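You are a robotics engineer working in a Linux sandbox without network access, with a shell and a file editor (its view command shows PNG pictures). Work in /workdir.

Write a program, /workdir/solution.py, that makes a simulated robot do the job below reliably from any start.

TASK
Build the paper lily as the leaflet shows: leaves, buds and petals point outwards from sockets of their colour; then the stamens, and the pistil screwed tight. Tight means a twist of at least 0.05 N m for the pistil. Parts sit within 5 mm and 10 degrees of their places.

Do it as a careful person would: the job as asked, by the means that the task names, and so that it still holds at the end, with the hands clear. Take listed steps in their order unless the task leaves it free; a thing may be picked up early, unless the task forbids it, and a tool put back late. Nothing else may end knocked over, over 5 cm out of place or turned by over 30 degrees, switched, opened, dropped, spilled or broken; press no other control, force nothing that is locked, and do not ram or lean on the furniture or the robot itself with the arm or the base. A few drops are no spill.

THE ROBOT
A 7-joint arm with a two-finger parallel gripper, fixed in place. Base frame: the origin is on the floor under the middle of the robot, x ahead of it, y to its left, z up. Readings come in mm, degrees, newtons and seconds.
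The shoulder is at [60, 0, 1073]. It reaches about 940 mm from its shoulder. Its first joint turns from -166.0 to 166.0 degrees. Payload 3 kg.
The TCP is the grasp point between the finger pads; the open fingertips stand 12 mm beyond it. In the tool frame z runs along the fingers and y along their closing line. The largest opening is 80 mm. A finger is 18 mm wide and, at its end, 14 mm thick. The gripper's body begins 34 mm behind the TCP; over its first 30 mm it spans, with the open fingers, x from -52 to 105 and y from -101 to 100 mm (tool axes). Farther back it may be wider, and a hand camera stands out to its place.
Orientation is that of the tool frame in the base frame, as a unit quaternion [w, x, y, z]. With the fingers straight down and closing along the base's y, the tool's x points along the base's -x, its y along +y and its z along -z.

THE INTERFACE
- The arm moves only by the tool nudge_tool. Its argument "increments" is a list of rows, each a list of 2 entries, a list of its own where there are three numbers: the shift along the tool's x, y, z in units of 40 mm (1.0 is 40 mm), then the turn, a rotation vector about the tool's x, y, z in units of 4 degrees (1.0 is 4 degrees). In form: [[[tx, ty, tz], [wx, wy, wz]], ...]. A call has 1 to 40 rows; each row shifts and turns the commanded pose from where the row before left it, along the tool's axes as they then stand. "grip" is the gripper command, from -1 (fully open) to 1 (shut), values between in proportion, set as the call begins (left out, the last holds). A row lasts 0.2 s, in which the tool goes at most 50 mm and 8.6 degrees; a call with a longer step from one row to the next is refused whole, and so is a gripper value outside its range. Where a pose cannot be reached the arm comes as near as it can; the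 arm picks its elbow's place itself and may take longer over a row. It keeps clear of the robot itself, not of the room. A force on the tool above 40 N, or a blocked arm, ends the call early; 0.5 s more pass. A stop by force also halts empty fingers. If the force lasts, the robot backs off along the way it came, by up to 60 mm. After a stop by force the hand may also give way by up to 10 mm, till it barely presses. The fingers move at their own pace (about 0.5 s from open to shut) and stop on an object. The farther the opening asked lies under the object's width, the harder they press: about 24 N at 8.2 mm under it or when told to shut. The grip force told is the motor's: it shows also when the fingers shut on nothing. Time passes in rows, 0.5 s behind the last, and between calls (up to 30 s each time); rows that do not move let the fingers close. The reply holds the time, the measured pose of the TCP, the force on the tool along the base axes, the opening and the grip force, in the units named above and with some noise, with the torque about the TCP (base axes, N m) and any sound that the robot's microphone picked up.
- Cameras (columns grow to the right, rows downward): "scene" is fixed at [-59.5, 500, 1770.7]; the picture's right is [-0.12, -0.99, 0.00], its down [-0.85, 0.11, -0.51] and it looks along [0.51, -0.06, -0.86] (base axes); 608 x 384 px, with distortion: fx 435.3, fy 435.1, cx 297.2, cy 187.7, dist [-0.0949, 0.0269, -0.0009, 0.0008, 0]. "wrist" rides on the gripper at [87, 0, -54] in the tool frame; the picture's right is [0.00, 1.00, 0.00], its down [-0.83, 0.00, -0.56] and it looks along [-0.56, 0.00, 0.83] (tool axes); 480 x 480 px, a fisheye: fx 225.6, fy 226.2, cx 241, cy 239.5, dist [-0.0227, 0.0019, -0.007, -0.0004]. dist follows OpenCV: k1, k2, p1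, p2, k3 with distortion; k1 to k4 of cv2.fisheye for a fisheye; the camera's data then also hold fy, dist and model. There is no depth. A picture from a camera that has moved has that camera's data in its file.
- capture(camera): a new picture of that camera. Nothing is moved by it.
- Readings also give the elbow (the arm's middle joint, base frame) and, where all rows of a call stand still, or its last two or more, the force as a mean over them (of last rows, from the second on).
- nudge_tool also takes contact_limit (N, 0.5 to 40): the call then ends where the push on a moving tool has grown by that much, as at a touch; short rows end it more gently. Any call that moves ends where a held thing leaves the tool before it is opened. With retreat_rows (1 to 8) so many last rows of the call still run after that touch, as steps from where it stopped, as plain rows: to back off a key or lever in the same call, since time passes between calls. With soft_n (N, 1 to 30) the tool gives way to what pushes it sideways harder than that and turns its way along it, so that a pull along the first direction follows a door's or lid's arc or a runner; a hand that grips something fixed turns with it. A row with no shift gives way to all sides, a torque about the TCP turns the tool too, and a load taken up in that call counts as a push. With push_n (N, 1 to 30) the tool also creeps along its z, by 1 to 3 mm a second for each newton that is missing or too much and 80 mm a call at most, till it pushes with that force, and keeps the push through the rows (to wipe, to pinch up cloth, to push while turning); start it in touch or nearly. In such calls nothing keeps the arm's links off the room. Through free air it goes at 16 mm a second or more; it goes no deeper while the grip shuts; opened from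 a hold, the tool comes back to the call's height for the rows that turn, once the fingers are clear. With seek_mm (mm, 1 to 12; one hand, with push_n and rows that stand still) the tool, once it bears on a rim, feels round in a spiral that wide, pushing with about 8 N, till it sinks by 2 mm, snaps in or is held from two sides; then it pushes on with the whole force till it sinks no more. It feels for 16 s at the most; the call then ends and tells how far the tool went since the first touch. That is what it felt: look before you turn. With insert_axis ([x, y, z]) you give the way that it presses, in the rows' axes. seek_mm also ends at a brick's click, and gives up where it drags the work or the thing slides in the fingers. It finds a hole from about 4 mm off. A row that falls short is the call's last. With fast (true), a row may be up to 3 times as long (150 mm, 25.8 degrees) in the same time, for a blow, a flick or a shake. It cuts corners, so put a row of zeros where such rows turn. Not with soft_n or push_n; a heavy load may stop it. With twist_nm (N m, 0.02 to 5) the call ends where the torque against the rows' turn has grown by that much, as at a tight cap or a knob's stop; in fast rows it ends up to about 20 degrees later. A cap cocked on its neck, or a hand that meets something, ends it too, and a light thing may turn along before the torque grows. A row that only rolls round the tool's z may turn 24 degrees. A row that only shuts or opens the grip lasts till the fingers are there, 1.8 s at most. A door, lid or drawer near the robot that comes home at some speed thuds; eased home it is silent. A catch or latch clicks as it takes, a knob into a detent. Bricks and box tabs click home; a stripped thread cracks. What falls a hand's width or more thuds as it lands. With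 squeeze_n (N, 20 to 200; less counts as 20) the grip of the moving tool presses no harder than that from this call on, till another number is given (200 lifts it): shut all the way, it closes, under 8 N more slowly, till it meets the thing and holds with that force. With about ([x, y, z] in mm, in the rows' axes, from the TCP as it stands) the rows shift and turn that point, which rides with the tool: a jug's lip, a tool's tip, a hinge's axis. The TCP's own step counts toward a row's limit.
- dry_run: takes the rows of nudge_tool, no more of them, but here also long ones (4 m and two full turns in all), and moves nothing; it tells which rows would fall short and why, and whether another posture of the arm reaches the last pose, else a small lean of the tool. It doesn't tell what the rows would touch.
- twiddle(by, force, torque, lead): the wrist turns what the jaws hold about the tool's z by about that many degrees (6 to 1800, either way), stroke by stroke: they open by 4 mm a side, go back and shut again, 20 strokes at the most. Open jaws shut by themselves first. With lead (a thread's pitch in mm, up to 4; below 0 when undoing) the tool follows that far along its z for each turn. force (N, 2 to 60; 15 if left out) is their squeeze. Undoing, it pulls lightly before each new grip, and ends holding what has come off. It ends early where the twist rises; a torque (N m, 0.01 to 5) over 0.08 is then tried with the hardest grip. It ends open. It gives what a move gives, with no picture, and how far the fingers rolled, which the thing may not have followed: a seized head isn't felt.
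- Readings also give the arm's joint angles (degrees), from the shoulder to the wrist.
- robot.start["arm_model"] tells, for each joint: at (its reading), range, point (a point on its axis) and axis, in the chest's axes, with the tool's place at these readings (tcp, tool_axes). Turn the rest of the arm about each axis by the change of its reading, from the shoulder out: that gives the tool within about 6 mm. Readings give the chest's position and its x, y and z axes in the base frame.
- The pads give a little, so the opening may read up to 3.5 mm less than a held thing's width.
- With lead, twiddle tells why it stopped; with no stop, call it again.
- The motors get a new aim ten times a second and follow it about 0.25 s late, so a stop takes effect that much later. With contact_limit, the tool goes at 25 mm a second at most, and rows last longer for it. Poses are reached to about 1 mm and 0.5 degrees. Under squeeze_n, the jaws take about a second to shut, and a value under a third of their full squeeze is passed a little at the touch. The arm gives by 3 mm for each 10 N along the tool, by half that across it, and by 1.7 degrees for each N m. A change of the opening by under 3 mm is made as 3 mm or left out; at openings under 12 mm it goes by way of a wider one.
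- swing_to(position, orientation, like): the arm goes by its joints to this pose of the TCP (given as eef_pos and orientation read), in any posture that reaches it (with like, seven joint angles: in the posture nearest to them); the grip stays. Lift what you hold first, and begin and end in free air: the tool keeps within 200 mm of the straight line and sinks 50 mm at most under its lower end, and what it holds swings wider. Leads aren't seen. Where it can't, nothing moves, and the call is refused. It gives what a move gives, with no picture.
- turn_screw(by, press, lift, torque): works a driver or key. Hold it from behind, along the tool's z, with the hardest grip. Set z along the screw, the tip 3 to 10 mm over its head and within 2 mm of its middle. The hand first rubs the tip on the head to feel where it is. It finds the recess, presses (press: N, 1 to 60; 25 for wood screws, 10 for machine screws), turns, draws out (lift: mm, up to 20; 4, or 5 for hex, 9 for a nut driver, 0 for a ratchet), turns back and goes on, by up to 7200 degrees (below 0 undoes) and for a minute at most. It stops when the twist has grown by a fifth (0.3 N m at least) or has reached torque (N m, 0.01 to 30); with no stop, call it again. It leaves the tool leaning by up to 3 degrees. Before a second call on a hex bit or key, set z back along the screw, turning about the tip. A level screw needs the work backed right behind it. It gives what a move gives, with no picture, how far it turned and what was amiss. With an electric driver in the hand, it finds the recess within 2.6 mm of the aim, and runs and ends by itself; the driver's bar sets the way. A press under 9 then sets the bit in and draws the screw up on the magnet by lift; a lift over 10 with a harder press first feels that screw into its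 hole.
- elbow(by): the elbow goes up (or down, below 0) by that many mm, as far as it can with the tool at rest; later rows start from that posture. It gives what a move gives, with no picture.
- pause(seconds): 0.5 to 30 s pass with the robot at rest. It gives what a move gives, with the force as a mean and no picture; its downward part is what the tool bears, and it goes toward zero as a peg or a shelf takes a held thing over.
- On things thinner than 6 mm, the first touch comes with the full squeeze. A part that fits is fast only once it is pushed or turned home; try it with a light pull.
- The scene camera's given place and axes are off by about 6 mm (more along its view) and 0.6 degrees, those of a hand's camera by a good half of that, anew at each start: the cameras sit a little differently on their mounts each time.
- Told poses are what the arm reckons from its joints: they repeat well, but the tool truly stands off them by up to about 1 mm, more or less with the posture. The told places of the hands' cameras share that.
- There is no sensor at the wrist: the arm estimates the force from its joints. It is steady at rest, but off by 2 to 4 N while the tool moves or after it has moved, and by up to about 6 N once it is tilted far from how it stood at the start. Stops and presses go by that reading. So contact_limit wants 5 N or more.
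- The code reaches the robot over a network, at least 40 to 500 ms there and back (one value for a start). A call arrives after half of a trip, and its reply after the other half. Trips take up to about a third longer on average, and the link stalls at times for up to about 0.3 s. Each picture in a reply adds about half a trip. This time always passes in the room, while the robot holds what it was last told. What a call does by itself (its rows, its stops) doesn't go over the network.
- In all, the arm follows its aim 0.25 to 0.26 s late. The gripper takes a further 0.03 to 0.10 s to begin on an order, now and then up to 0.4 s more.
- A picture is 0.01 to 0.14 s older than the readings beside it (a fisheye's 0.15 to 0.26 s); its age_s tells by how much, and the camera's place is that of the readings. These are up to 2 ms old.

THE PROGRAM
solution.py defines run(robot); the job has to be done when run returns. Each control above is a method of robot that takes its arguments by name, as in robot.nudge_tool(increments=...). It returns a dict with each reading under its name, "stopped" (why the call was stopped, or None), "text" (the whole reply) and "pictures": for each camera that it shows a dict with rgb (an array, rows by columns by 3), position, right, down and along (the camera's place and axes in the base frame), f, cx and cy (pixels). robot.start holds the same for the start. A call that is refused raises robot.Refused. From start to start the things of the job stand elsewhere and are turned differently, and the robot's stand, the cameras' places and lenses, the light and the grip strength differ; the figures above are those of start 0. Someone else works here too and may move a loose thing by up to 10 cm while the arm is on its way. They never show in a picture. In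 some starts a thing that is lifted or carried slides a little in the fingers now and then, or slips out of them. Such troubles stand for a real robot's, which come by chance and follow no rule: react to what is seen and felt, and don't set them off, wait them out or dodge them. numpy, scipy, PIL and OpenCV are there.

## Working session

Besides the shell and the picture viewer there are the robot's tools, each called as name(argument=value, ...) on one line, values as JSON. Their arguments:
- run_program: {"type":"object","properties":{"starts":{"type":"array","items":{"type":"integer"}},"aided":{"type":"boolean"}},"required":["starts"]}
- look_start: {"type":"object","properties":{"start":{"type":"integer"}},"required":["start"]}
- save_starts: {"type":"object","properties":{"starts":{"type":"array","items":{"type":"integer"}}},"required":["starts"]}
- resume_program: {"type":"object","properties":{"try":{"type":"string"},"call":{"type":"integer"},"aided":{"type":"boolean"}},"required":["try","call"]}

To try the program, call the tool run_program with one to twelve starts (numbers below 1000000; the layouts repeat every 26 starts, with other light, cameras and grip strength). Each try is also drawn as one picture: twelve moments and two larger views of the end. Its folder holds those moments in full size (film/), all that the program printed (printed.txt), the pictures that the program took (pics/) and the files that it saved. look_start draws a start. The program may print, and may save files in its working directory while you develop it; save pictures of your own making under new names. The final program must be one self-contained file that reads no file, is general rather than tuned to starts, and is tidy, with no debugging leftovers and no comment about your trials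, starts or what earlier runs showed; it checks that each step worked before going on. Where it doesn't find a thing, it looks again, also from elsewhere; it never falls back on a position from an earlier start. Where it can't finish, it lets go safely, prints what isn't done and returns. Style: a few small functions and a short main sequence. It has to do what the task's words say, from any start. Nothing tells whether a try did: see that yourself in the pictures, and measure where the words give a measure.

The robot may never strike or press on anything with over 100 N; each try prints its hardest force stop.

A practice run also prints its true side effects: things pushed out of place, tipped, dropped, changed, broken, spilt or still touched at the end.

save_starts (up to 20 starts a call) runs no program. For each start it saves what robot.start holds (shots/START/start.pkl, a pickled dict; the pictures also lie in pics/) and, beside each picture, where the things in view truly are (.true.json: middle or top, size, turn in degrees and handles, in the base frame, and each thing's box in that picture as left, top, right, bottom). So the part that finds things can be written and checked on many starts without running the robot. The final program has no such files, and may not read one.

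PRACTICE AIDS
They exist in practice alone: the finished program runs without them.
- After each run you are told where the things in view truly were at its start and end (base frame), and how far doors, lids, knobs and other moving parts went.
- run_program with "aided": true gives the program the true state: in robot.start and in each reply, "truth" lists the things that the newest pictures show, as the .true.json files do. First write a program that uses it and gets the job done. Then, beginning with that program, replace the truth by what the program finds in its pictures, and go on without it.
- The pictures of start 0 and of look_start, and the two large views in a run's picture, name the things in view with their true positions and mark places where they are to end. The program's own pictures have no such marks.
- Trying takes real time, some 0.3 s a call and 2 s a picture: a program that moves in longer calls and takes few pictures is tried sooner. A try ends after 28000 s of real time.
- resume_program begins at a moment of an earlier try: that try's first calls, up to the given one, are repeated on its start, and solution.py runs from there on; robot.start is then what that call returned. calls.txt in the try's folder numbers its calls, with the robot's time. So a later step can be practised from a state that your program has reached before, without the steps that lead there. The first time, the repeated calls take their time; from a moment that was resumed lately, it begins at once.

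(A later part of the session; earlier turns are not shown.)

```bash
cd /workdir && wc -l src/* && cat src/p0_head.py src/p1_shapes.py
```

```text
   95 src/p0_head.py
  207 src/p1_shapes.py
  374 src/p2_vision.py
  148 src/p3_arm.py
  216 src/p4_plan.py
  126 src/p5_scene.py
  450 src/p6_moves.py
  157 src/p7_job.py
 1773 total
"""Builds the paper lily. Lengths are in mm, angles in degrees, poses are 4 x 4 matrices."""
from contextlib import suppress
from copy import copy
from dataclasses import dataclass, field, replace
from functools import cached_property, lru_cache
from itertools import chain, product

import cv2
import numpy as np
from scipy import ndimage
from scipy.spatial import ConvexHull, cKDTree
from scipy.spatial.transform import Rotation

TABLE = 740.0
SHOULDER = np.array([60.0, 0.0, 1073.0])
X, Y, Z = np.eye(3)
CHANCE = np.random.default_rng(0)  # makes a second try differ from the first


class Trouble(Exception):
    """A step did not work out; the caller looks again and retries."""


# ---------------------------------------------------------------- poses

def unit(vector):
    return np.asarray(vector, float) / np.linalg.norm(vector)


def shift(*offset):
    pose = np.eye(4)
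    pose[:3, 3] = np.hstack(offset)
    return pose


def turn(axis, angle):
    pose = np.eye(4)
    pose[:3, :3] = cv2.Rodrigues(np.radians(angle) * np.asarray(axis, float))[0]
    return pose


def apply(pose, points):
    return np.asarray(points) @ pose[:3, :3].T + pose[:3, 3]


def inverse(pose):
    return np.linalg.inv(pose)


def placed(pose, position):
    """The orientation of a pose at another position."""
    return shift(np.asarray(position) - pose[:3, 3]) @ pose


def twisted(pose, twist):
    """A pose shifted by twist[:3] and turned about its own origin by twist[3:]."""
    return placed(turn(twist[3:], 1) @ pose, pose[:3, 3] + twist[:3])


def pivoted(pivot, axis, angle):
    """A turn about an axis through a point."""
    return shift(pivot) @ turn(axis, angle) @ shift(-pivot)


def difference(pose, other):
    """The twist that takes a pose to another."""
    rotation = Rotation.from_matrix(other[:3, :3] @ pose[:3, :3].T)
    return np.r_[other[:3, 3] - pose[:3, 3], rotation.as_rotvec(degrees=True)]


def apart(pose, other):
    """Distance and angle between two poses."""
    return np.linalg.norm(difference(pose, other).reshape(2, 3), axis=1)


def tilt(pose):
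    return np.degrees(np.arccos(np.clip(pose[2, 2], -1, 1)))


def azimuth(vector):
    return np.degrees(np.arctan2(vector[1], vector[0]))


def heading(angle):
    return turn(Z, angle)[:3, 0]


def radius(position):
    return np.linalg.norm((position - SHOULDER)[..., :2], axis=-1)


def downward(camera_side, lean=0.0):
    """A tool that points down, leaning its fingers towards the camera's side."""
    return turn(Z, camera_side) @ turn(Y, -lean) @ turn(X, 180)



# ---------------------------------------------------------------- shapes

def box(low, high):
    return np.array(list(product(*zip(low, high))), float)


def pillar(width, bottom, top):
    return box((-width / 2, -width / 2, bottom), (width / 2, width / 2, top))


def prism(outline, left, right):
    """A body with the given outline in x and z."""
    return np.array([(x, y, z) for x, z in outline for y in (left, right)], float)


def spindle(start, end, radii, stations=(0, 1), sides=12):
    """A round body with the given radii at fractions of its length."""
    along = np.subtract(end, start)
    across = unit(np.cross(along, (0.1, 1, 0.01)))
    ring = np.array([turn(unit(along), 360 * side / sides)[:3, :3] @ across for side in range(sides)])
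    return np.vstack([start + station * along + size * ring for station, size in np.broadcast(stations, radii)])


def drum(size, bottom, top, sides=16):
    return spindle(bottom * Z, top * Z, size, sides=sides)


def blade(root, length, slope, belly, widths, lifts):
    """The facets of a bent sheet that grows along x, with its rims lifted."""
    stations = [0, 6, 14, 25, 37, 50, 62, 74, 84, 93, 100]
    angles = np.radians(np.polyval(slope, (np.arange(101) + 0.5) / 100))
    ahead = np.outer(np.cos(angles), X) + np.outer(np.sin(angles), Z)
    spine = root + (np.cumsum(ahead, 0) - ahead)[stations] * length / 100
    sideways = np.outer([*widths, 0.3], Y)
    upwards = np.cross(ahead[stations], Y) * np.c_[[*lifts, 0]]
    section = ((-1, 1), (-0.5, belly), (0, 0), (0.5, belly), (1, 1))
    grid = np.stack([spine + side * sideways + lift * upwards for side, lift in section], 1)
    return [grid[i:i + 2, j:j + 2].reshape(4, 3) for i in range(10) for j in range(4)]


class Shape:
    """A thing as groups of convex pieces with their colour, listed from the bottom up."""

    def __init__(self, name, *groups, grain=1.5):
        self.name, self.layers, self.grain = name, groups, grain
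        self.colours = np.array([colour for colour, pieces in groups for _ in pieces])
        self.groups = np.array([index + 1 for index, (_, pieces) in enumerate(groups) for _ in pieces])
        self.pieces = [piece for _, pieces in groups for piece in pieces]
        self.corners = np.vstack(self.pieces)

    @cached_property
    def facets(self):
        """Triangles, their normals scaled by the area that they can show, and their colours."""
        triangles, shares, colours = [], [], []
        for piece, colour in zip(self.pieces, self.colours):
            faces = [[0, 1, 2], [1, 2, 3]] if len(piece) == 4 else ConvexHull(piece).simplices
            triangles += list(piece[faces])
            shares += [0.5 if len(piece) == 4 else 0.25] * len(faces)
            colours += [colour] * len(faces)
        a, b, c = np.swapaxes(triangles, 0, 1)
        return np.array(triangles), np.cross(b - a, c - a) * np.c_[shares], np.array(colours)

    @cached_property
    def probes(self):
        """A few points spread evenly over the surface, with their normals, scaled to a total of 1, and their colours."""
        triangles, normals, colours = self.facets
        areas = np.linalg.norm(normals, axis=1)
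        picks = np.searchsorted(np.cumsum(areas), np.linspace(0.002, 0.998, 200) * areas.sum())
        points = np.einsum("nk,nkd->nd", np.random.default_rng(0).dirichlet([1, 1, 1], 200), triangles[picks])
        return points, normals[picks] / areas[picks, None] / 200, colours[picks]

    @cached_property
    def skin(self):
        """Points all over the surface, for checking clearances."""
        points = []
        for a, b, c in self.facets[0]:
            steps = int(np.linalg.norm([b - a, c - a, c - b], axis=1).max() / self.grain) + 1
            i, j = np.triu_indices(steps + 1)
            points.append(a + np.outer(i / steps, b - a) + np.outer(1 - j / steps, c - a))
        points = np.vstack(points)
        return points[np.unique(np.round(points / self.grain), axis=0, return_index=True)[1]]

    @cached_property
    def middle(self):
        return self.probes[0].mean(0)


# Parts have their origin in the collar above the peg, x towards their tip and z up along the peg.
PEG = [pillar(5.9, -13.9, -3.1), pillar(8.6, -3.1, 3.1)]
LEAF = Shape("leaf", ("green", PEG + blade(
    (4.5, 0, 0.6), 106.9, (-46.7, 26.4, 11.6), 0.4, (4.3, 7.6, 10.4, 13.3, 15.0, 15.4, 14.0, 11.3, 7.9, 3.7),
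    (3.0, 4.8, 6.7, 7.3, 8.7, 9.6, 9.3, 5.8, 4.4, 2.6))))
PINK = Shape("pink petal", ("pink", PEG + blade(
    (2.3, 0, 0.7), 97.0, (-10.2, -28.6, 29.8), 0.3, (2.4, 8.3, 13.1, 17.7, 21.6, 22.9, 20.8, 17.1, 12.4, 6.5),
    (0.7, 1.5, 2.5, 3.1, 3.2, 5.2, 5.0, 3.3, 2.5, 1.3))))
RED = Shape("red petal", ("red", PEG + blade(
    (3.0, 0, 0.8), 96.3, (-60.6, 4.0, 34.5), 0.2, (4.0, 8.9, 14.1, 19.4, 24.3, 27.1, 25.1, 20.4, 15.1, 7.7),
    (1.1, 2.2, 3.8, 5.1, 5.6, 7.5, 8.3, 5.8, 4.0, 2.3))))
BUD = Shape(
    "bud", ("lime", [spindle((0.4, 0, 2), (8.2, 0, 9.5), 2.2), spindle((8.2, 0, 9.5), (31.2, 0, 16.5), 2.2)]),
    ("yellow", PEG + [spindle((31.2, 0, 16.5), (82.8, 0, 33), (1.2, 3.5, 6.5, 7.7, 8.9, 8.5, 7.9, 5.8, 4.0, 0.8),
                              (0, 0.06, 0.15, 0.28, 0.42, 0.56, 0.7, 0.82, 0.92, 1))]))
STAMENS = Shape("stamen ring", ("lime", [drum(7, 0, 12.7)]), ("orange", [
    apply(turn(Z, angle), spindle((21, -5.9, 49.7), (21, 5.9, 49.7), 2.1, sides=6)) for angle in range(0, 360, 60)]))
PISTIL = Shape("pistil", ("lime", [
    spindle(0 * Z, 18.9 * Z, (5.1, 5.1, 3), (0, 0.73, 1)), drum(3, 18.9, 50.2),
    spindle(50.2 * Z, 68.1 * Z, (3, 7.9, 7.9, 5.5), (0, 0.28, 0.88, 1))]))

# Where the parts end, in the frame of the stand, in the leaflet's order.
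SEATS = {shape: [turn(Z, angle) @ shift(offset, 0, height) for angle in angles] for shape, offset, height, angles in (
    (LEAF, 48, 36.6, (90, 210, 330)), (BUD, 48, 36.6, (30, 150)), (PINK, 21, 109.6, (90, 210, 330)),
    (RED, 18, 116.1, (30, 150, 270)), (STAMENS, 0, 113, (0,)), (PISTIL, 0, 128, (0,)))}

# The pitch with which a part lies on the table, the right way up.
RESTING = {LEAF: 17, PINK: 20, RED: 24}
# The attitudes in which the other parts stay put.
STEADY = {BUD: [turn(X, 80), turn(X, -80)], STAMENS: [np.eye(4)], PISTIL: [np.eye(4)]}
# How far above its seat a part meets the stud; pegs meet their socket's rim 11 mm above it.
LEADS = {STAMENS: 25, PISTIL: 10}


def sockets(shape, depth):
    return [apply(seat, pillar(11.3, -3.1 - depth, -3.1)) for seat in SEATS[shape]]


def holes(*shapes):
    return [apply(seat, pillar(6.8, -3.2, -3.1)) for shape in shapes for seat in SEATS[shape]]


STAND = Shape(
    "stand", ("stone", [drum(68, 0, 22, 48)]), ("green", sockets(LEAF, 11.5)), ("yellow", sockets(BUD, 11.5)),
    ("dark", holes(LEAF, BUD)), ("green", [drum(5.6, 22, 88), drum(28, 88, 94, 32), drum(7.5, 94, 113)]),
    ("pink", sockets(PINK, 12.5)), ("dark", holes(PINK)), ("crimson", sockets(RED, 19)), ("dark", holes(RED)),
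    ("stone", [drum(2.7, 113, 138)]))
BOARD = Shape("board", ("wood", [box((-115, -105, 0), (115, 105, 10))]), grain=4)
HOLDER = Shape("holder", ("wood", [pillar(11.3, -14.1, -3.1)]), ("dark", [pillar(6.8, -3.2, -3.1)]))
LEAFLET = Shape("leaflet", ("stone", [prism([(-96, 0), (96, 0), (0, 268)], -210, 210)]))
EASEL = Shape("easel", ("stone", [LEAFLET.corners * (1.08, 1.04, 1.02)]), grain=7)  # the room kept round the leaflet


# How far a pose may be off, in mm and degrees, for a part that lies about and for one that was put into a socket.
LYING, SOCKETED = (3, 8), (0.8, 0.8, 0.3, 2, 2, 2)
FLAT = (4, 4, 0.1, 0.01, 0.01, 2)  # and for a thing that stands flat


@dataclass(eq=False)
class Thing:
    shape: Shape
    pose: np.ndarray
    doubt: tuple = LYING
    barred: list = field(default_factory=list)  # the grips that have failed on it

    @property
    def middle(self):
        return apply(self.pose, self.shape.middle)

    @property
    def skin(self):
        return apply(self.pose, self.shape.skin)

    @property
    def plugged(self):
        """Whether it stands with its peg in a socket."""
        return self.shape not in LEADS and tilt(self.pose) < 10

    @property
    def grips(self):
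        return [grip for grip in grips(self.shape) if grip not in self.barred]


def both_fingers(opening, *pieces):
    return [(piece + opening / 2 * Y) * (1, side, 1) for piece in pieces for side in (1, -1)]


PAD = np.array([(-9.3, -5.2), (9.3, -5.2), (9.3, 8.26), (5.4, 12.16), (-5.4, 12.16), (-9.3, 8.26)])


def pads(opening):
    """The black pads as the camera sees them, in the tool frame."""
    pad = np.vstack([prism(PAD, 0.84, 9), prism(PAD * 0.946 + (0, 0.19), 0, 0)])
    return Shape("pads", ("dark", both_fingers(opening, pad)))


def knuckles(opening):
    links = [((8, -5.2), (14.5, -5.2), (14, -18), (26, -18)), ((14, -18), (27, -18), (11, -24), (11, -35), (27, -35))]
    return both_fingers(opening, *(np.array([(x, y, z) for x in (-10, 10) for y, z in link]) for link in links))


def screen(opening):
    """The parts of the hand that block the camera's view."""
    body = [prism([(21, -35.7), (28, -100)], y, y + 20) for y in range(-100, 100, 20)]
    return both_fingers(opening, prism(PAD, 0, 14)) + knuckles(opening) + body


def fingers(opening):
    return both_fingers(opening, box((-9, 0, -6), (9, 14, 12.2))) + knuckles(opening)


FINGERTIPS = Shape("fingertips", ("dark", fingers(0)[:2]))
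LENS = (87, 0, -54)
# The rest of the hand: body, connector, camera, the camera's bracket, flange and wrist.
PALM = [np.vstack([box((-x, -y, z), (x, y, -60)) for x, y, z in (
            (21, 60, -34.7), (13, 92, -34.7), (15, 98, -39.5), (20, 102, -48), (28, 102, -100))]),
        box((-52, -17, -82), (-25, 17, -45)), prism([(100, -53), (116, -72), (93, -87), (77, -68)], -15, 15),
        prism([(25, -92), (80, -67), (88, -82), (25, -110)], -6, 6), drum(40, -115, -100, 8), drum(52, -270, -115, 8)]
```

```bash
cd /workdir && cat src/p2_vision.py
```

```text
# ---------------------------------------------------------------- pictures

# Typical values of log(blue / green) and log(red / green) under white light.
HUES = {"table": [(0.11, -0.13), (0.0, -0.13)], "white": [(0, 0), (-0.08, 0.04)],
        "wood": [(-0.2, 0.05), (-0.22, 0.16), (-0.38, 0.2)], "yellow": [(-0.5, 0.03), (-0.7, 0.1)],
        "green": [(-0.55, -0.4), (-0.3, -0.3)], "lime": [(-0.38, -0.13), (-0.22, -0.12)],
        "pink": [(0.11, 0.11), (0.18, 0.35), (0, 0.25)], "red": [(0.22, 0.7), (0, 0.6)],
        "orange": [(-0.42, 0.45), (-0.25, 0.35)]}
# How far each hue speaks for a colour.
COLOURS = {"table": {"table": 1}, "wood": {"wood": 1}, "stone": {"white": 1}, "crimson": {"red": 1},
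           "orange": {"orange": 1, "pink": 0.8, "red": 0.6, "wood": 0.3}, "green": {"green": 1, "lime": 0.8}, "lime": {"lime": 1, "green": 0.9, "yellow": 0.4},
           "yellow": {"yellow": 1, "lime": 0.4}, "pink": {"pink": 1, "white": 0.5},
           "red": {"red": 1, "pink": 0.6, "white": 0.35}, "blush": {"pink": 1, "red": -2}}


@lru_cache
def palette(colour):
    """How much each chroma looks like a colour, as a table."""
    chromas = np.moveaxis(np.mgrid[-64:64, -64:64], 0, -1) / 50
    nearness = {name: sum(np.exp(-((chromas - hue) ** 2).sum(-1) / 0.007) for hue in hues)
                for name, hues in HUES.items()}
    likeness = sum(share * nearness[name] for name, share in COLOURS[colour].items()) / sum(nearness.values())
    return likeness.astype(np.float32)


def lookup(layer, pixels):
    flat = np.float32(pixels).reshape(-1, pixels.shape[-2], 2)
    return cv2.remap(layer, flat, None, cv2.INTER_LINEAR).reshape(pixels.shape[:-1] + layer.shape[2:])


class Camera:
    """The fisheye on the wrist."""
    NEAREST = 21  # it shows nothing that is closer

    def __init__(self, picture, tool):
        self.focus, self.centre = np.array([[picture["f"], picture["fy"]], [picture["cx"], picture["cy"]]])
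        self.lens = [*picture["dist"][::-1], 1]
        told = shift(picture["position"])
        told[:3, :3] = Rotation.from_matrix(np.c_[picture["right"], picture["down"], picture["along"]]).as_matrix()
        self.mount = inverse(tool) @ told
        white = np.median(picture["rgb"][420:460, 200:280], axis=(0, 1))  # the gripper's body
        self.gain = np.float32(white[1] / white)
        rows, columns = np.indices(picture["rgb"].shape[:2])
        self.open = np.float32(np.hypot(columns - self.centre[0], rows - self.centre[1]) < self.focus[0])

    def pixels(self, points):
        """Where points in the camera's frame show."""
        across = np.hypot(points[..., 0], points[..., 1]) + 1e-9
        angle = np.minimum(np.arctan2(across, points[..., 2]), 1.5)
        return points[..., :2] * (angle * np.polyval(self.lens, angle ** 2) / across)[..., None] * self.focus + self.centre

    def outline(self, shape, pose):
        """Points on the borders between a shape's colours: their places on it, normals and colours."""
        pixels = self.pixels(apply(pose, shape.corners))
        fine = (pixels - pixels.min(0) + 4) * 3
        drawing = np.zeros(np.int32(fine.max(0)[::-1] + 13), np.uint8)
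        sides, first = [], 0
        for index, piece in enumerate(shape.pieces):
            hull = first + cv2.convexHull(np.float32(fine[first:first + len(piece)]), returnPoints=False)[:, 0]
            cv2.fillConvexPoly(drawing, np.int32(fine[hull] * 16), int(shape.groups[index]), 8, 4)
            sides.append(np.c_[hull, np.roll(hull, -1), np.full(len(hull), index)])
            first += len(piece)
        starts, ends, owners = np.vstack(sides).T
        runs = fine[ends] - fine[starts]
        lengths = np.linalg.norm(runs, axis=1) + 1e-9
        marks = np.arange(1, lengths.sum(), 5)
        side = np.searchsorted(np.cumsum(lengths), marks)
        share = (1 - (np.cumsum(lengths)[side] - marks) / lengths[side])[:, None]
        normals = runs[side, ::-1] * (1, -1) / lengths[side, None]
        probes = np.int32(fine[starts[side]] + runs[side] * share + np.multiply.outer([-3, -1, 2, 6], normals) + 0.5)
        inside = drawing[probes[..., 1], probes[..., 0]] == shape.groups[owners[side]]
        points = shape.corners[starts[side]] * (1 - share) + shape.corners[ends[side]] * share
        keep = inside[0] & inside[1] & ~inside[2] & ~inside[3] & (apply(pose, points)[:, 2] > self.NEAREST)
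        return points[keep], normals[keep], shape.colours[owners[side]][keep]


class View:
    """A picture with the pose of the tool that took it."""

    def __init__(self, camera, rgb, tool, opening):
        self.camera, self.tool, self.opening = camera, tool, opening
        image = rgb * camera.gain
        self.image = np.where(rgb > 250, np.maximum(image, image[..., 1:2]), image)
        logs = np.log(cv2.GaussianBlur(self.image, (0, 0), 0.7) + 12)
        self.chroma = np.uint8(np.clip((logs[..., [2, 0]] - logs[..., 1:2]) * 50 + 64.5, 0, 127))
        self.layers = {"dark": np.clip((160 - self.image.mean(-1)) / 120, 0, 1)}
        self.unexplained = camera.open.copy()

    @cached_property
    def visible(self):
        mask = self.camera.open.copy()
        self.blot(mask, screen(self.opening), self.tool)
        return mask

    def pose(self, mount=None):
        return self.tool @ (self.camera.mount if mount is None else mount)

    def pixels(self, points):
        return self.camera.pixels(apply(inverse(self.pose()), points))

    def blot(self, mask, pieces, pose):
        """Clears what these pieces cover in a mask."""
        for piece in pieces:
            hull = cv2.convexHull(np.int32(self.pixels(apply(pose, piece)) + 0.5))
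            cv2.fillConvexPoly(mask, hull, 0)
            cv2.polylines(mask, [hull], True, 0, 2)

    def behind(self, things, height=0):
        """This view without what some things cover, as far as they lie above a height."""
        view = copy(self)
        view.visible = self.visible.copy()
        for thing in things:
            pieces = [piece for piece in thing.shape.pieces if apply(thing.pose, piece)[:, 2].mean() > height]
            view.blot(view.visible, pieces, thing.pose)
        return view

    def layer(self, colour):
        if colour not in self.layers:
            self.layers[colour] = palette(colour)[self.chroma[..., 0], self.chroma[..., 1]]
        return self.layers[colour]

    def edges(self, shape, pose, reach):
        """For points on a shape's outline, the edge within reach: points, normals, edge pixels and weights."""
        points, normals, colours = self.camera.outline(shape, pose)
        pixels = self.camera.pixels(apply(pose, points))
        seen = self.camera.open if shape.name == "pads" else self.visible
        keep = lookup(seen, np.r_[pixels, [[0, 0]]])[:-1] > 0.99
        points, normals, colours, pixels = points[keep], normals[keep], colours[keep], pixels[keep]
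        if not len(points):
            return points, normals, pixels, np.zeros(0)
        steps = np.arange(-reach - 2.5, reach + 2.6, 0.5)
        lines = pixels[:, None] + normals[:, None] * steps[:, None]
        image, likeness = lookup(self.image, lines), np.zeros(lines.shape[:2])
        for colour in set(colours):
            likeness[colours == colour] = lookup(self.layer(colour), lines[colours == colour])
        slope = np.linalg.norm(image[:, 6:-4] - image[:, 4:-6], axis=2)
        drop = np.clip((likeness[:, :-10] + likeness[:, 2:-8] - likeness[:, 8:-2] - likeness[:, 10:]) / 1.2, 0.02, 1)
        merit = slope * drop * np.exp(-0.5 * (steps[5:-5] / reach) ** 2)
        rows, best = np.arange(len(points)), merit.argmax(1)
        for _ in range(2):
            best = np.clip(best, 1, slope.shape[1] - 2)
            before, top, after = (slope[rows, best + step] for step in (-1, 0, 1))
            offset = steps[5:-5][best] + np.clip((before - after) / np.minimum(before - 2 * top + after, -1e-6) / 4, -1, 1)
            best = best + np.argmax([before, top, after], 0) - 1
        return points, normals, pixels + normals * offset[:, None], np.clip(merit.max(1) / 10, 0, 1)


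# ---------------------------------------------------------------- fitting shapes to pictures

def align(scene, doubt, reaches):
    """Finds the unknowns with which the outlines lie on the edges, and the share of outline that does.

    scene(unknowns) lists (view, shape, pose in the camera); doubt tells how far each unknown may be from 0.
    """
    unknowns = np.zeros(len(doubt))
    for reach in reaches:
        found = [view.edges(shape, pose, reach) for view, shape, pose in scene(unknowns)]
        sure = np.concatenate([weights for *_, weights in found])
        share = np.concatenate([np.full(len(weights), 25 / max(len(weights), 25)) for *_, weights in found])

        def misses(values):
            return np.concatenate([((view.camera.pixels(apply(pose, points)) - targets) * normals).sum(1)
                                   for (view, _, pose), (points, normals, targets, _) in zip(scene(values), found)])

        miss = misses(unknowns)
        slopes = np.transpose([misses(unknowns + step) - miss for step in np.diag(doubt) / 1000]) * 1000
        change, noise = np.zeros(len(doubt)), 0.25 * reach
        for _ in range(4):
            weighted = slopes.T * sure * share / (noise ** 2 + (miss + slopes @ change) ** 2)
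            change = -np.linalg.solve(weighted @ slopes + np.eye(len(doubt)), weighted @ miss + unknowns / doubt)
        unknowns = unknowns + change * doubt
    return unknowns, (sure / (1 + misses(unknowns) ** 4)).sum() / max(len(sure), 30)


def refine(shape, pose, views, doubt=(6, 10), reaches=(6, 4, 3, 2, 1.5), frame=np.eye(4)):
    """The pose near a given one that fits the views best, and how well it does."""
    def scene(twist):
        return [(view, shape, inverse(view.pose()) @ frame @ twisted(pose, twist)) for view in views]
    twist, quality = align(scene, np.repeat(doubt, 6 // len(doubt)), reaches)
    return twisted(pose, twist), quality


def track(shape, pose, views, doubt, frame=np.eye(4)):
    """The fit close to a known pose, unless one farther off is clearly better."""
    near = refine(shape, pose, views, doubt, (5, 3, 2, 1.5), frame)
    far = refine(shape, pose, views, np.multiply(doubt, 6), (16, 12, 8, 5, 3, 2, 1.5), frame)
    return far if far[1] > max(1.3 * near[1], 0.4) else near


def calibrate(camera, views, stand=None):
    """Finds how the camera really sits, from the pads and, if given, from the stand."""
    mount = camera.mount

    def scene(unknowns):
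        moved = twisted(mount, unknowns[:6])
        seen = [(view, pads(view.opening), inverse(moved)) for view in views[:3]]
        return seen + [(view, STAND, inverse(view.pose(moved)) @ twisted(stand.pose, unknowns[6:]))
                       for view in views if stand]
    reaches = (5, 3, 2, 1.5, 1.5) if stand else (16, 12, 8, 5, 3, 2, 1.5)
    unknowns, _ = align(scene, np.r_[4, 4, 4, 0.4, 0.4, 0.4, 4, 4, 1, 0.2, 0.2, 5], reaches)
    camera.mount = twisted(mount, unknowns[:6])
    if stand:
        stand.pose = twisted(stand.pose, unknowns[6:])


def agreement(shape, poses, views):
    """For many poses, the share of a shape that shows in its own colours, less the share that does not."""
    points, normals, colours = shape.probes
    total = 0
    for view in views:
        local = inverse(view.pose()) @ poses
        spots = points @ local[:, :3, :3].transpose(0, 2, 1) + local[:, None, :3, 3]
        pixels = view.camera.pixels(spots)
        facing = abs(np.einsum("pnd,pd->pn", normals @ local[:, :3, :3].transpose(0, 2, 1), spots[:, 0]))
        area = facing / np.linalg.norm(spots[:, :1], axis=2) * lookup(view.visible, pixels)
        for colour in set(colours):
            own = colours == colour
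            total += (area[:, own] * (2 * lookup(view.layer(colour), pixels[:, own]) - 0.8)).sum(1)
    return total / len(views)


# What gives each part away: a patch's place on it, colour and size, and the heights at which it may be.
MARKS = {RED: ((50, 0, 22), "crimson", 12, (12, 24, 40)), PINK: ((50, 0, 18), "blush", 12, (12, 24, 40)),
         LEAF: ((54, 0, 18), "green", 12, (12, 24, 40)), BUD: ((55, 0, 24), "yellow", 8, (9, 20, 32, 45)),
         PISTIL: ((0, 0, 60), "lime", 3, (8, 17, 60, 70)), STAMENS: ((0, 0, 9), "lime", 3, (9, 18))}


def absurdity(shape, pose):
    """How much it speaks against a fit that it lies in the table."""
    return max(0, TABLE - 5 - apply(pose, shape.corners)[:, 2].min()) / 20


def search(shape, spot, views):
    """The best pose of a part whose mark lies about a spot, in any attitude, and how well it fits."""
    random, from_mark = np.random.default_rng(0), shift(np.negative(MARKS[shape][0]))
    attitudes = list(product(range(0, 360, 15), (-15, 15), range(0, 360, 30)))
    poses = np.tile(shift(spot), (len(attitudes), 1, 1))
    poses[:, :3, :3] = Rotation.from_euler("ZYX", attitudes, degrees=True).as_matrix()
    poses = poses[np.argsort(-agreement(shape, poses @ from_mark, views))[:40]]
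    for size in np.geomspace(1, 0.2, 9):
        trials = np.repeat(poses, 12, 0)
        noise = random.normal(size=(len(trials), 6)) * size * (np.arange(len(trials)) % 12 > 0)[:, None]
        trials[:, :3, :3] = Rotation.from_rotvec(noise[:, 3:] * 0.2).as_matrix() @ trials[:, :3, :3]
        trials[:, :3, 3] += noise[:, :3] * 4
        scores = agreement(shape, trials @ from_mark, views).reshape(-1, 12)
        poses = trials.reshape(-1, 12, 4, 4)[np.arange(len(scores)), scores.argmax(1)]
    starts = []
    for pose in poses[np.argsort(-scores.max(1))]:
        if len(starts) < 5 and all(apart(pose, other)[1] > 20 for other in starts):
            starts.append(pose)
    if shape in (STAMENS, PISTIL):
        starts += [shift(spot) @ turn(Z, yaw) for yaw in (0, 20, 40)]
    poses, qualities = zip(*(refine(shape, pose @ from_mark, views, reaches=(4, 3, 2, 1.5)) for pose in starts))
    qualities = np.subtract(qualities, [absurdity(shape, pose) for pose in poses])
    best = np.argmax(qualities + agreement(shape, np.array(poses), views))
    return poses[best], qualities[best]


# ---------------------------------------------------------------- the table from above

CELL = 4
FLOOR_PLAN = np.moveaxis(np.mgrid[-200:1150:CELL, -450:1100:CELL, 0:1][..., 0], 0, -1).astype(float)


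def plan_view(views, height, *colours):
    """Maps of how much the views agree on each colour at a height above the table."""
    totals, weights = 0, 1e-12
    for view in views:
        points = apply(inverse(view.pose()), FLOOR_PLAN + (TABLE + height) * Z)
        pixels = view.camera.pixels(points)
        weight = lookup(view.visible, pixels) / (points ** 2).sum(-1) ** 1.5
        totals = totals + weight * [lookup(view.layer(colour) * view.unexplained, pixels) for colour in colours]
        weights = weights + weight
    return totals / weights


def cell_of(points):
    cells = np.int32((points - FLOOR_PLAN[0, 0])[..., :2] / CELL + 0.5)
    return tuple(np.clip(cells, 0, np.subtract(FLOOR_PLAN.shape[:2], 1)).T)


def footprint(points, margin):
    """The cells under the hull of some points, widened by a margin."""
    cells = np.zeros(FLOOR_PLAN.shape[:2], np.uint8)
    cv2.fillConvexPoly(cells, cv2.convexHull(np.int32((points - FLOOR_PLAN[0, 0])[:, 1::-1] / CELL + 0.5)), 1)
    if margin < 0:
        return ndimage.distance_transform_edt(cells) * CELL > -margin
    return ndimage.distance_transform_edt(1 - cells) * CELL <= margin


def peak(values):
    return np.unravel_index(values.argmax(), values.shape)


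def scan(shape, contrast, yaws):
    """The flat pose in which a shape's rim has most contrast inside and least outside."""
    best, centre = [], np.array([70, 70])
    for yaw in yaws:
        corners = apply(turn(Z, yaw), shape.corners) + FLOOR_PLAN[tuple(centre)]
        inner, body, outer = (1.0 * footprint(corners, margin)[:141, :141] for margin in (-16, 0, 16))
        scores = cv2.filter2D(contrast, -1, 2 * body - inner - outer, borderType=cv2.BORDER_CONSTANT)
        best.append((scores.max(), yaw, peak(scores)))
    _, yaw, cell = max(best)
    return shift(FLOOR_PLAN[cell] + TABLE * Z) @ turn(Z, yaw)


def nearest(views, spot, count=4):
    """The views that show a spot best."""
    def remoteness(view):
        hidden = 1 - lookup(view.visible, view.pixels(spot + box((-25, -25, 0), (25, 25, 0)))).mean()
        return np.linalg.norm(view.pose()[:3, 3] - spot) + 500 * hidden
    return sorted(views, key=remoteness)[:count]


def find_furniture(views):
    """The table top as a map, the leaflet and the boards."""
    table, white = plan_view(views, 0, "table", "stone")
    labels, _ = ndimage.label(ndimage.binary_opening(table > 0.6, iterations=3))
    top = footprint(FLOOR_PLAN[labels == np.bincount(labels[labels > 0]).argmax()], 0)
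    leaflet, boards = Thing(EASEL, scan(LEAFLET, (white - table) * top, range(0, 180, 3))), []
    table, wood = plan_view(views, 10, "table", "wood")
    for _ in range(2):
        pose = scan(BOARD, (wood - table) * top, range(0, 180, 3))
        boards.append(Thing(BOARD, refine(BOARD, pose, nearest(views, pose[:3, 3]), FLAT)[0]))
        wood[footprint(boards[-1].skin, 0)] = 0
    return top, leaflet, boards


def find_stand(flower, views, area):
    """The pose of the stand, with all that is mounted on it, and how well it fits."""
    table, wood = plan_view(views, 22, "table", "wood")
    pose = scan(STAND, (1 - 2 * table - wood) * area, [0])
    close = nearest(views, pose[:3, 3])
    fits = [refine(flower, pose @ turn(Z, yaw), close, (4, 4, 1, 0.1, 0.1, 15)) for yaw in range(0, 360, 30)]
    return max(fits, key=lambda fit: fit[1])


def find_holders(views, board):
    """The empty wooden sockets on a board, by their dark holes."""
    dark = plan_view(views, 20, "dark")[0]
    contrast = (dark - ndimage.median_filter(dark, 7)) * footprint(board.skin, -14)
    peaks = (contrast == ndimage.maximum_filter(contrast, 7)) & (contrast > 0.22)
    fits = [refine(HOLDER, placed(board.pose, spot + (TABLE + 24.1) * Z), nearest(views, spot + TABLE * Z),
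                   (3, 3, 0.5, 0.01, 0.01, 0.01), (3, 2, 1.5)) for spot in FLOOR_PLAN[peaks]]
    return [Thing(HOLDER, pose) for pose, quality in fits if quality > 0.24]


def find_parts(shape, count, views, area):
    """Up to so many loose parts of one shape within an area of the map."""
    _, colour, size, heights = MARKS[shape]
    votes = np.array([ndimage.gaussian_filter(plan_view(views, height, colour)[0] * area, size / CELL)
                      for height in heights])
    fits = []
    for _ in range(count + 4):
        level, *cell = peak(votes)
        if votes[level][tuple(cell)] < 0.08 or sum(quality > 0.75 for _, quality in fits) == count:
            break
        spot = FLOOR_PLAN[tuple(cell)] + (TABLE + heights[level]) * Z
        pose, quality = search(shape, spot, nearest(views, spot))
        votes[:, footprint(spot[None], 2 * size + 8)] = 0
        if quality > 0.25:
            fits.append((pose, quality))
        if quality > 0.5:
            votes[:, footprint(apply(pose, shape.corners), 8)] = 0
    parts = []
    for pose, _ in sorted(fits, key=lambda fit: -fit[1]):
        found = Thing(shape, pose)
        if len(parts) < count and all(np.linalg.norm(found.middle - part.middle) > 25 for part in parts):
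            parts.append(found)
    for view, part in product(views, parts):
        view.blot(view.unexplained, shape.pieces, part.pose)
    return parts
```

```bash
cd /workdir && cat src/p3_arm.py src/p4_plan.py
```

```text
# ---------------------------------------------------------------- the arm

class Joints:
    """The arm's kinematics, to tell beforehand what it can reach and how it gets there."""

    def __init__(self, start):
        model, chest = start["arm_model"], np.array(start["chest position"])
        self.zero = np.array(model["at"])
        self.low, self.high = np.array(model["range"], float).T
        self.low[3] = 28  # the elbow never locks straight
        self.points = model["point"] + chest
        self.axes = np.array([unit(axis) for axis in model["axis"]])
        self.tool = shift(model["tcp"] + chest)
        self.tool[:3, :3] = np.transpose(model["tool_axes"])

    def forward(self, angles):
        """Tool poses, joint positions and joint axes for rows of joint angles."""
        poses = np.tile(np.eye(4), (len(angles), 1, 1))
        points, axes = [], []
        for point, axis, angle in zip(self.points, self.axes, np.radians(angles - self.zero).T):
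            points.append(poses[:, :3, :3] @ point + poses[:, :3, 3])
            axes.append(poses[:, :3, :3] @ axis)
            cross, angle = np.cross(np.eye(3), axis), angle[:, None, None]
            spin = np.eye(3) + np.sin(angle) * cross + (1 - np.cos(angle)) * cross @ cross
            poses[:, :3, :3] = poses[:, :3, :3] @ spin
            poses[:, :3, 3] = points[-1] - poses[:, :3, :3] @ point
        return poses @ self.tool, np.stack(points, 1), np.stack(axes, 1)

    def solve(self, goal, near=None, margin=2):
        """Joint angles for a tool pose, close to the given ones if any and a margin off their limits, or None."""
        if stretch(goal) > 720:
            return None
        side = azimuth(goal[:3, 3] - SHOULDER)
        seeds = [[side, 25, 0, 100, wrist, 60, roll] for wrist in (-50, 0, 50) for roll in (-170, -45, 80)]
        angles = np.array(seeds if near is None else [near], float)
        free = np.ones(angles.shape)
        for step in range(45):
            poses, points, axes = self.forward(angles)
            spin = Rotation.from_matrix(goal[:3, :3] @ poses[:, :3, :3].transpose(0, 2, 1))
            error = np.hstack([(goal[:3, 3] - poses[:, :3, 3]) / 300, spin.as_rotvec()])[..., None]
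            good = np.linalg.norm(error, axis=(1, 2)) < 0.003
            if good.any() and (step >= 20 or near is not None):
                angles = angles[good]
                return angles[np.argmin(abs(angles[:, 2]) + 0.3 * abs(angles[:, 4]) + 0.1 * abs(angles[:, 6] + 45))]
            slopes = np.concatenate([np.cross(axes, poses[:, None, :3, 3] - points) / 300, axes], 2) * free[..., None]
            back = slopes @ np.linalg.inv(slopes.transpose(0, 2, 1) @ slopes + 1e-3 * np.eye(6))
            relax = -np.radians(angles * np.eye(7)[2])[..., None] * (0.2 if step < 15 and near is None else 0)
            change = np.degrees(back @ (error - slopes.transpose(0, 2, 1) @ relax) + relax)[..., 0]
            wanted = angles + change / np.maximum(1, abs(change).max(1, keepdims=True) / 25)
            angles = np.clip(wanted, self.low + margin, self.high - margin)
            free = np.where(angles == wanted, 1, 0.2)
        return None


def stretch(tool):
    """The least distance from the shoulder to the wrist for a tool pose; the arm spans 719 mm."""
    shoulder = apply(inverse(tool), SHOULDER) + 210 * Z
    return np.hypot(np.hypot(*shoulder[:2]) - 88, shoulder[2])


class Arm:
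    """The robot's controls in terms of poses."""
    STILL = [[0, 0, 0], [0, 0, 0]]

    def __init__(self, robot):
        self.robot, self.reading = robot, robot.start
        self.joints = Joints(robot.start)
        self.camera = Camera(robot.start["pictures"]["wrist"], self.pose)
        self.aim = self.pose
        self.held = None  # a part, with its pose in the tool frame
        self.grasp = None  # that pose as it was measured after the part last moved in the fingers

    @property
    def pose(self):
        pose = shift(self.reading["eef_pos"])
        pose[:3, :3] = Rotation.from_quat(np.roll(self.reading["orientation"], -1)).as_matrix()
        return pose

    @property
    def angles(self):
        return np.array(self.reading["joint angles"])

    @property
    def opening(self):
        return self.reading["opening"]

    def call(self, control, **arguments):
        try:
            self.reading = getattr(self.robot, control)(**arguments)
        except self.robot.Refused as refusal:
            raise Trouble(str(refusal)) from None
        if self.reading["stopped"]:
            self.aim = self.pose
        if self.held and self.opening < 3:
            raise Trouble(f"the {self.held.shape.name} slipped out of the fingers")
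        return self.reading["stopped"]

    def glide(self, *goals, step=45.0, rest=0, **options):
        """Moves the tool along straight lines. Returns why it stopped short, or None."""
        rows = []
        for start, goal in zip((self.aim, *goals), goals):
            twist, (distance, angle) = difference(start, goal), apart(start, goal)
            count = int(max(distance / step, angle / min(8, step))) + 1
            for row in range(count):
                axes = twisted(start, twist * row / count)[:3, :3]
                rows.append([(twist[:3] @ axes / count / 40).tolist(), (twist[3:] @ axes / count / 4).tolist()])
        rows += [self.STILL] * rest
        for first in range(0, len(rows), 40):
            stopped = self.call("nudge_tool", increments=rows[first:first + 40], **options)
            if stopped and "row's line" in stopped:
                self.aim = twisted(start, twist * (difference(start, self.pose)[:3] @ twist[:3]) / distance ** 2)
            if stopped:
                return stopped
        short = (apart(self.pose, goals[-1]) > (6, 4)).any()
        self.aim = self.pose if short or "push_n" in options else goals[-1]
        return "the arm fell short" if short else None

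    def go(self, *goals, **options):
        """A glide through free air, which has to arrive."""
        if stopped := self.glide(*goals, **options):
            raise Trouble(stopped)

    def settle(self, goal, **options):
        """Moves to a pose and takes out most of what the arm falls short by."""
        self.go(goal, step=10, rest=2, **options)
        for _ in range(2):
            error = difference(self.pose, goal)
            if apart(self.pose, goal).max() > 0.55:
                self.aim = twisted(goal, -0.75 * error)
                self.go(goal, rest=2, **options)

    def swing(self, goal, angles):
        orientation = np.roll(Rotation.from_matrix(goal[:3, :3]).as_quat(), 1)
        if stopped := self.call("swing_to", position=goal[:3, 3].tolist(), orientation=orientation.tolist(),
                                like=angles.tolist()):
            raise Trouble(stopped)
        self.aim = goal

    def open(self, width):
        self.call("nudge_tool", increments=[self.STILL] * 2, grip=1 - min(width, 80) / 40)

    def shut(self, force):
        self.call("nudge_tool", increments=[self.STILL] * 2, grip=1, squeeze_n=force)

    def look(self):
        self.call("nudge_tool", increments=[self.STILL])
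        return View(self.camera, self.robot.capture(camera="wrist")["pictures"]["wrist"]["rgb"], self.pose, self.opening)


# ---------------------------------------------------------------- grips

@dataclass(eq=False)
class Grip:
    """The tool's pose in a part's frame, the width between the pads, and how poor a choice it is."""
    tool: np.ndarray
    width: float
    cost: float
    room: float = 13  # how much wider the fingers open to get round the part

    @property
    def opening(self):
        return self.width + self.room


def collar_grips(shape):
    """Pinches of the collar with a corner of the pads, which leave the blade untouched.

    The shallow ones stay above the rim of a socket; the rolled ones are for a part that lies on its side.
    """
    sheet = shape.skin[(shape.skin[:, 0] > 2) & (abs(shape.skin[:, :2]).max(1) > 4.4)]
    kinds = [(0, None, 13), (0, 9.2, 13)] + [(side * roll, depth, room) for side in (1, -1) for roll, depth, room in (
        (26, 9.2, 8), (30, 9.4, 6), (35, 9.8, 6), (40, 10.2, 6), (60, 6.3, 10), (75, 9.2, 10), (90, 9.2, 10), (110, 9.2, 10))]
    for (roll, depth, room), lean, side in product(kinds, range(-48, 49, 6), (0, 180)):
        depth = depth or 10.3 + max(lean / 20, -lean / 10)
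        axes = turn(X, roll) @ turn(Y, lean) @ turn(Z, side) @ turn(X, 180)
        pinched = np.vstack(PEG if abs(roll) > 50 else PEG[1:]) @ axes[:3, :3]
        middle, width = (pinched.max(0) + pinched.min(0)) / 2, np.ptp(pinched[:, 1])
        outward = 1 if side == 0 else -1
        x, y, z = (sheet @ axes[:3, :3] - middle * Y).T
        blade = np.min(outward * x[(abs(y) > width / 2 - 0.5) & (z + depth < 13.4)], initial=99)
        offset = max(np.clip(lean / 3, 0, 6), 10.4 - blade)
        tool = axes @ shift(-outward * offset, middle[1], -depth)
        blinding = max(0, 25 - np.linalg.norm(shape.skin - apply(tool, LENS), axis=1).min())
        if offset < 8.6 and depth < 12.3 and blinding < 10:
            cost = min(abs(roll) / 5, 3 + abs(roll) / 10) + 2 * max(0, depth - 9.2) + max(0, offset - 7) + abs(lean) / 40 + blinding / 4
            yield Grip(tool, width, cost, room)


def peg_grips():
    """Pinches of the peg alone, for a part that lies upside down."""
    for lean, side in product(range(-60, 61, 10), (0, 180)):
        axes = turn(Y, lean) @ turn(Z, side)
        depth = 13 - (PEG[1] @ axes[:3, 2]).min()
        yield Grip(axes @ shift((-9 * Z @ axes[:3, 0]), 0, -depth), 5.9, 12 + abs(lean) / 20)


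@lru_cache
def grips(shape):
    down = turn(X, 180)
    if shape is BUD:
        head = shift(52.5, 0, 23.3) @ turn(Y, -17.7)
        found = [Grip(head @ turn(X, spin) @ turn(Y, lean) @ turn(Z, side) @ down @ shift(0, 0, -7 - abs(lean) / 12),
                      17, 3 + abs(lean) / 15 + 3 * (side == 0) + 10 * np.cos(np.radians(spin)) ** 2)
                 for spin, lean, side in product(range(0, 360, 10), range(-45, 46, 15), (0, 180))]
        found += [replace(grip, cost=grip.cost + 3 * (grip.tool[0, 0] > 0))  # the head would be too near the lens
                  for grip in collar_grips(shape) if abs(grip.tool[1, 1]) > 0.99]
    elif shape in (STAMENS, PISTIL):
        height, depth, width = (49.7, 8, 46) if shape is STAMENS else (60.6, 6, 15.8)
        found = [Grip(shift(0, 0, height) @ turn(Z, yaw) @ turn(Y, lean) @ down @ shift(0, 0, -depth), width, abs(lean) / 10)
                 for yaw, lean in product(range(30, 390, 60), range(-90, 91, 10))]
    else:
        found = [*collar_grips(shape), *peg_grips()]
    return sorted(found, key=lambda grip: grip.cost)


# ---------------------------------------------------------------- room for the hand

RELEASE = 5  # how much wider than a part the fingers open to let it go
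HOVER = 30  # how far back along the fingers the hand pauses before a grip and after it
REGRIP = 4  # the cost of putting a part down on the way


@lru_cache
def hand(opening):
    """The hand's blocks as (corners, bounding planes, distance to keep)."""
    blocks = [(corners, 1.0) for corners in fingers(opening)] + [(corners, 2.5) for corners in PALM]
    return [(corners, np.unique(ConvexHull(corners).equations.round(5), axis=0), keep) for corners, keep in blocks]


def slack(tool, opening, cloud, enough=15.0):
    """How much more room than it needs the hand has to the table and to a cloud of points."""
    blocks = hand(round(opening, 1))
    least = min([enough] + [(corners @ tool[2, :3]).min() + tool[2, 3] - TABLE - keep for corners, _, keep in blocks])
    if least < -1.5:
        return least
    x, y, z = local = tool[:3, :3].T @ (cloud - tool[:3, 3]).T
    for corners, planes, keep in blocks:
        low, high = corners.min(0) - least - keep, corners.max(0) + least + keep
        near = local[:, (z > low[2]) & (z < high[2]) & (x > low[0]) & (x < high[0]) & (y > low[1]) & (y < high[1])]
        if near.size:
            least = min(least, (planes[:, :3] @ near + planes[:, 3:]).max(0).min() - keep)
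    return least


def grounded(shape, pose):
    """A pose raised or lowered till the shape rests on the table."""
    return shift(0, 0, TABLE - apply(pose, shape.corners)[:, 2].min()) @ pose


def thinned(cloud, grain):
    return cloud[np.unique(np.floor(cloud / grain) @ (1, 1e3, 1e6), return_index=True)[1]]


def gap_in_plan(points, cloud):
    return cKDTree(cloud[:, :2]).query(points[:, :2])[0].min(initial=np.inf)


def forearm_clear(joints, angles, cloud):
    spine = np.linspace(*joints.forward(angles[None])[1][0, [3, 5]], 8)
    high = cloud[cloud[:, 2] > spine[:, 2].min() - 75]
    return spine[:, 2].min() > TABLE + 85 and np.linalg.norm(high[:, None] - spine, axis=2).min(initial=99) > 75


class Site:
    """A pose of a part, and what it costs to take it from there or to put it there with each grip."""

    def __init__(self, shape, pose, cloud, joints, socket=None, cost=0, end=None):
        self.shape, self.pose, self.joints, self.cost = shape, pose, joints, cost
        self.socket = socket  # the stand or the holder that takes the part here, if any
        self.end = end or self  # the site to which a part falls that is let go here
        distance = np.linalg.norm(cloud - apply(pose, grips(shape)[0].tool[:3, 3]), axis=1)
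        self.far = thinned(cloud[distance < 500], 12)
        self.others = np.vstack([cloud[distance < 50], thinned(cloud[(distance >= 50) & (distance < 300)], 4)])
        self.skin = apply(pose, shape.skin)
        self.all = np.vstack([self.others, self.skin])
        self.take, self.gap, self.reachable = map(lru_cache(None), (self.take, self.gap, self.reachable))

    @cached_property
    def covered(self):
        """Whether the part lies on the table under something that it would brush on its way up."""
        low, high = np.percentile(self.skin[:, 2], (0, 100))
        return low < TABLE + 15 and gap_in_plan(self.others[self.others[:, 2] > high], self.skin) < 2

    def strain(self, grip):
        return max(0, abs(stretch(self.pose @ grip.tool) - 495) - 195) / 10

    def reachable(self, grip):
        """Whether the arm can hold the hand there, and the way from above is free."""
        tool = self.pose @ grip.tool
        if any(slack(shift(0, 0, height) @ tool @ shift(0, 0, -back), grip.width, self.others, 0) < -1
               for height, back in product(range(25, 200, 25), (0, HOVER))):
            return False
        angles = self.joints.solve(tool, margin=8)
        return angles is not None and abs(angles[2]) < 50 and forearm_clear(self.joints, angles, self.far)

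    def take(self, grip):
        tool = self.pose @ grip.tool
        if tool[2, 2] > -0.5 or self.strain(grip) > 2.5 or self.covered:
            return np.inf
        room = slack(tool, grip.opening, self.all, 3)
        if room < -0.7 or slack(tool, grip.width, self.others, 0) < -0.7 or any(
                slack(tool @ shift(0, 0, -back), grip.opening, self.all, 0) < 0 for back in (12, HOVER)):
            return np.inf
        return (3 - room) / 2 + self.strain(grip) + 2 * (1 + tool[2, 2])

    def gap(self, grip):
        """How far above its place the part has to be let go, for the hand to fit."""
        most = 1.5 if self.shape in (STAMENS, PISTIL) else 7 if self.socket else 20
        lowest = -0.8 if self.socket else 0

        def fits(height, back=0):
            tool = shift(0, 0, height) @ self.pose @ grip.tool @ shift(0, 0, -back)
            return slack(tool, grip.width + RELEASE, self.others, lowest) >= lowest
        if not (fits(most) and fits(most, 15) and fits(most, HOVER) and fits(most + 12) and fits(most + 35)):
            return np.inf
        low, high = -0.5, most
        while high - low > 0.3:
            low, high = (low, (low + high) / 2) if fits((low + high) / 2) else ((low + high) / 2, high)
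        return max(high, 0)

    def put(self, grip):
        tool, squareness = self.pose @ grip.tool, abs(grip.tool[1, 1])
        if tool[2, 2] > 0.35 or self.strain(grip) > 2:
            return np.inf
        if self.socket and (grip.tool[2, 2] > 0.35 or self.shape in RESTING and squareness < 0.7):  # the peg is covered
            return np.inf
        gap = self.gap(grip)
        if self.socket:
            return self.cost + gap / 4 + 1.5 * max(0, gap - 5) + self.strain(grip)
        topples = self.shape in RESTING and squareness < 0.98 and tilt(self.pose) < 25
        return self.cost + gap / 4 + 6 * topples + self.strain(grip)


@dataclass
class Move:
    cost: float = np.inf
    grip: Grip = None
    target: Site = None


def best_move(source, targets, choice, limit=np.inf):
    """The best way to bring a part from one site to any of some others, with a choice of grips."""
    best = Move(limit)
    for grip in choice:
        if grip.cost < best.cost and grip.cost + source.take(grip) < best.cost:
            for target in targets:
                cost = grip.cost + source.take(grip)
                cost += target.put(grip) if cost + target.cost < best.cost else np.inf
                if cost < best.cost and source.reachable(grip) and target.reachable(grip):
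                    best = Move(cost, grip, target)
    return best


def first_move(source, seats, stops, choice):
    """The first move of the best way to a seat: straight there, or by a stop where the grip is changed."""
    best, every = best_move(source, seats, choice), grips(source.shape)
    least = min([20] + [grip.cost + seat.put(grip) for grip in every if grip.cost < 6 for seat in seats])
    for stop in stops if best.cost > REGRIP + least + 2 else ():
        first = best_move(source, [stop], choice, best.cost - REGRIP - least - 2)
        if first.grip:
            first.cost += REGRIP + best_move(stop.end, seats, every, 30).cost
            best = min(best, first, key=lambda move: move.cost)
    return best
```

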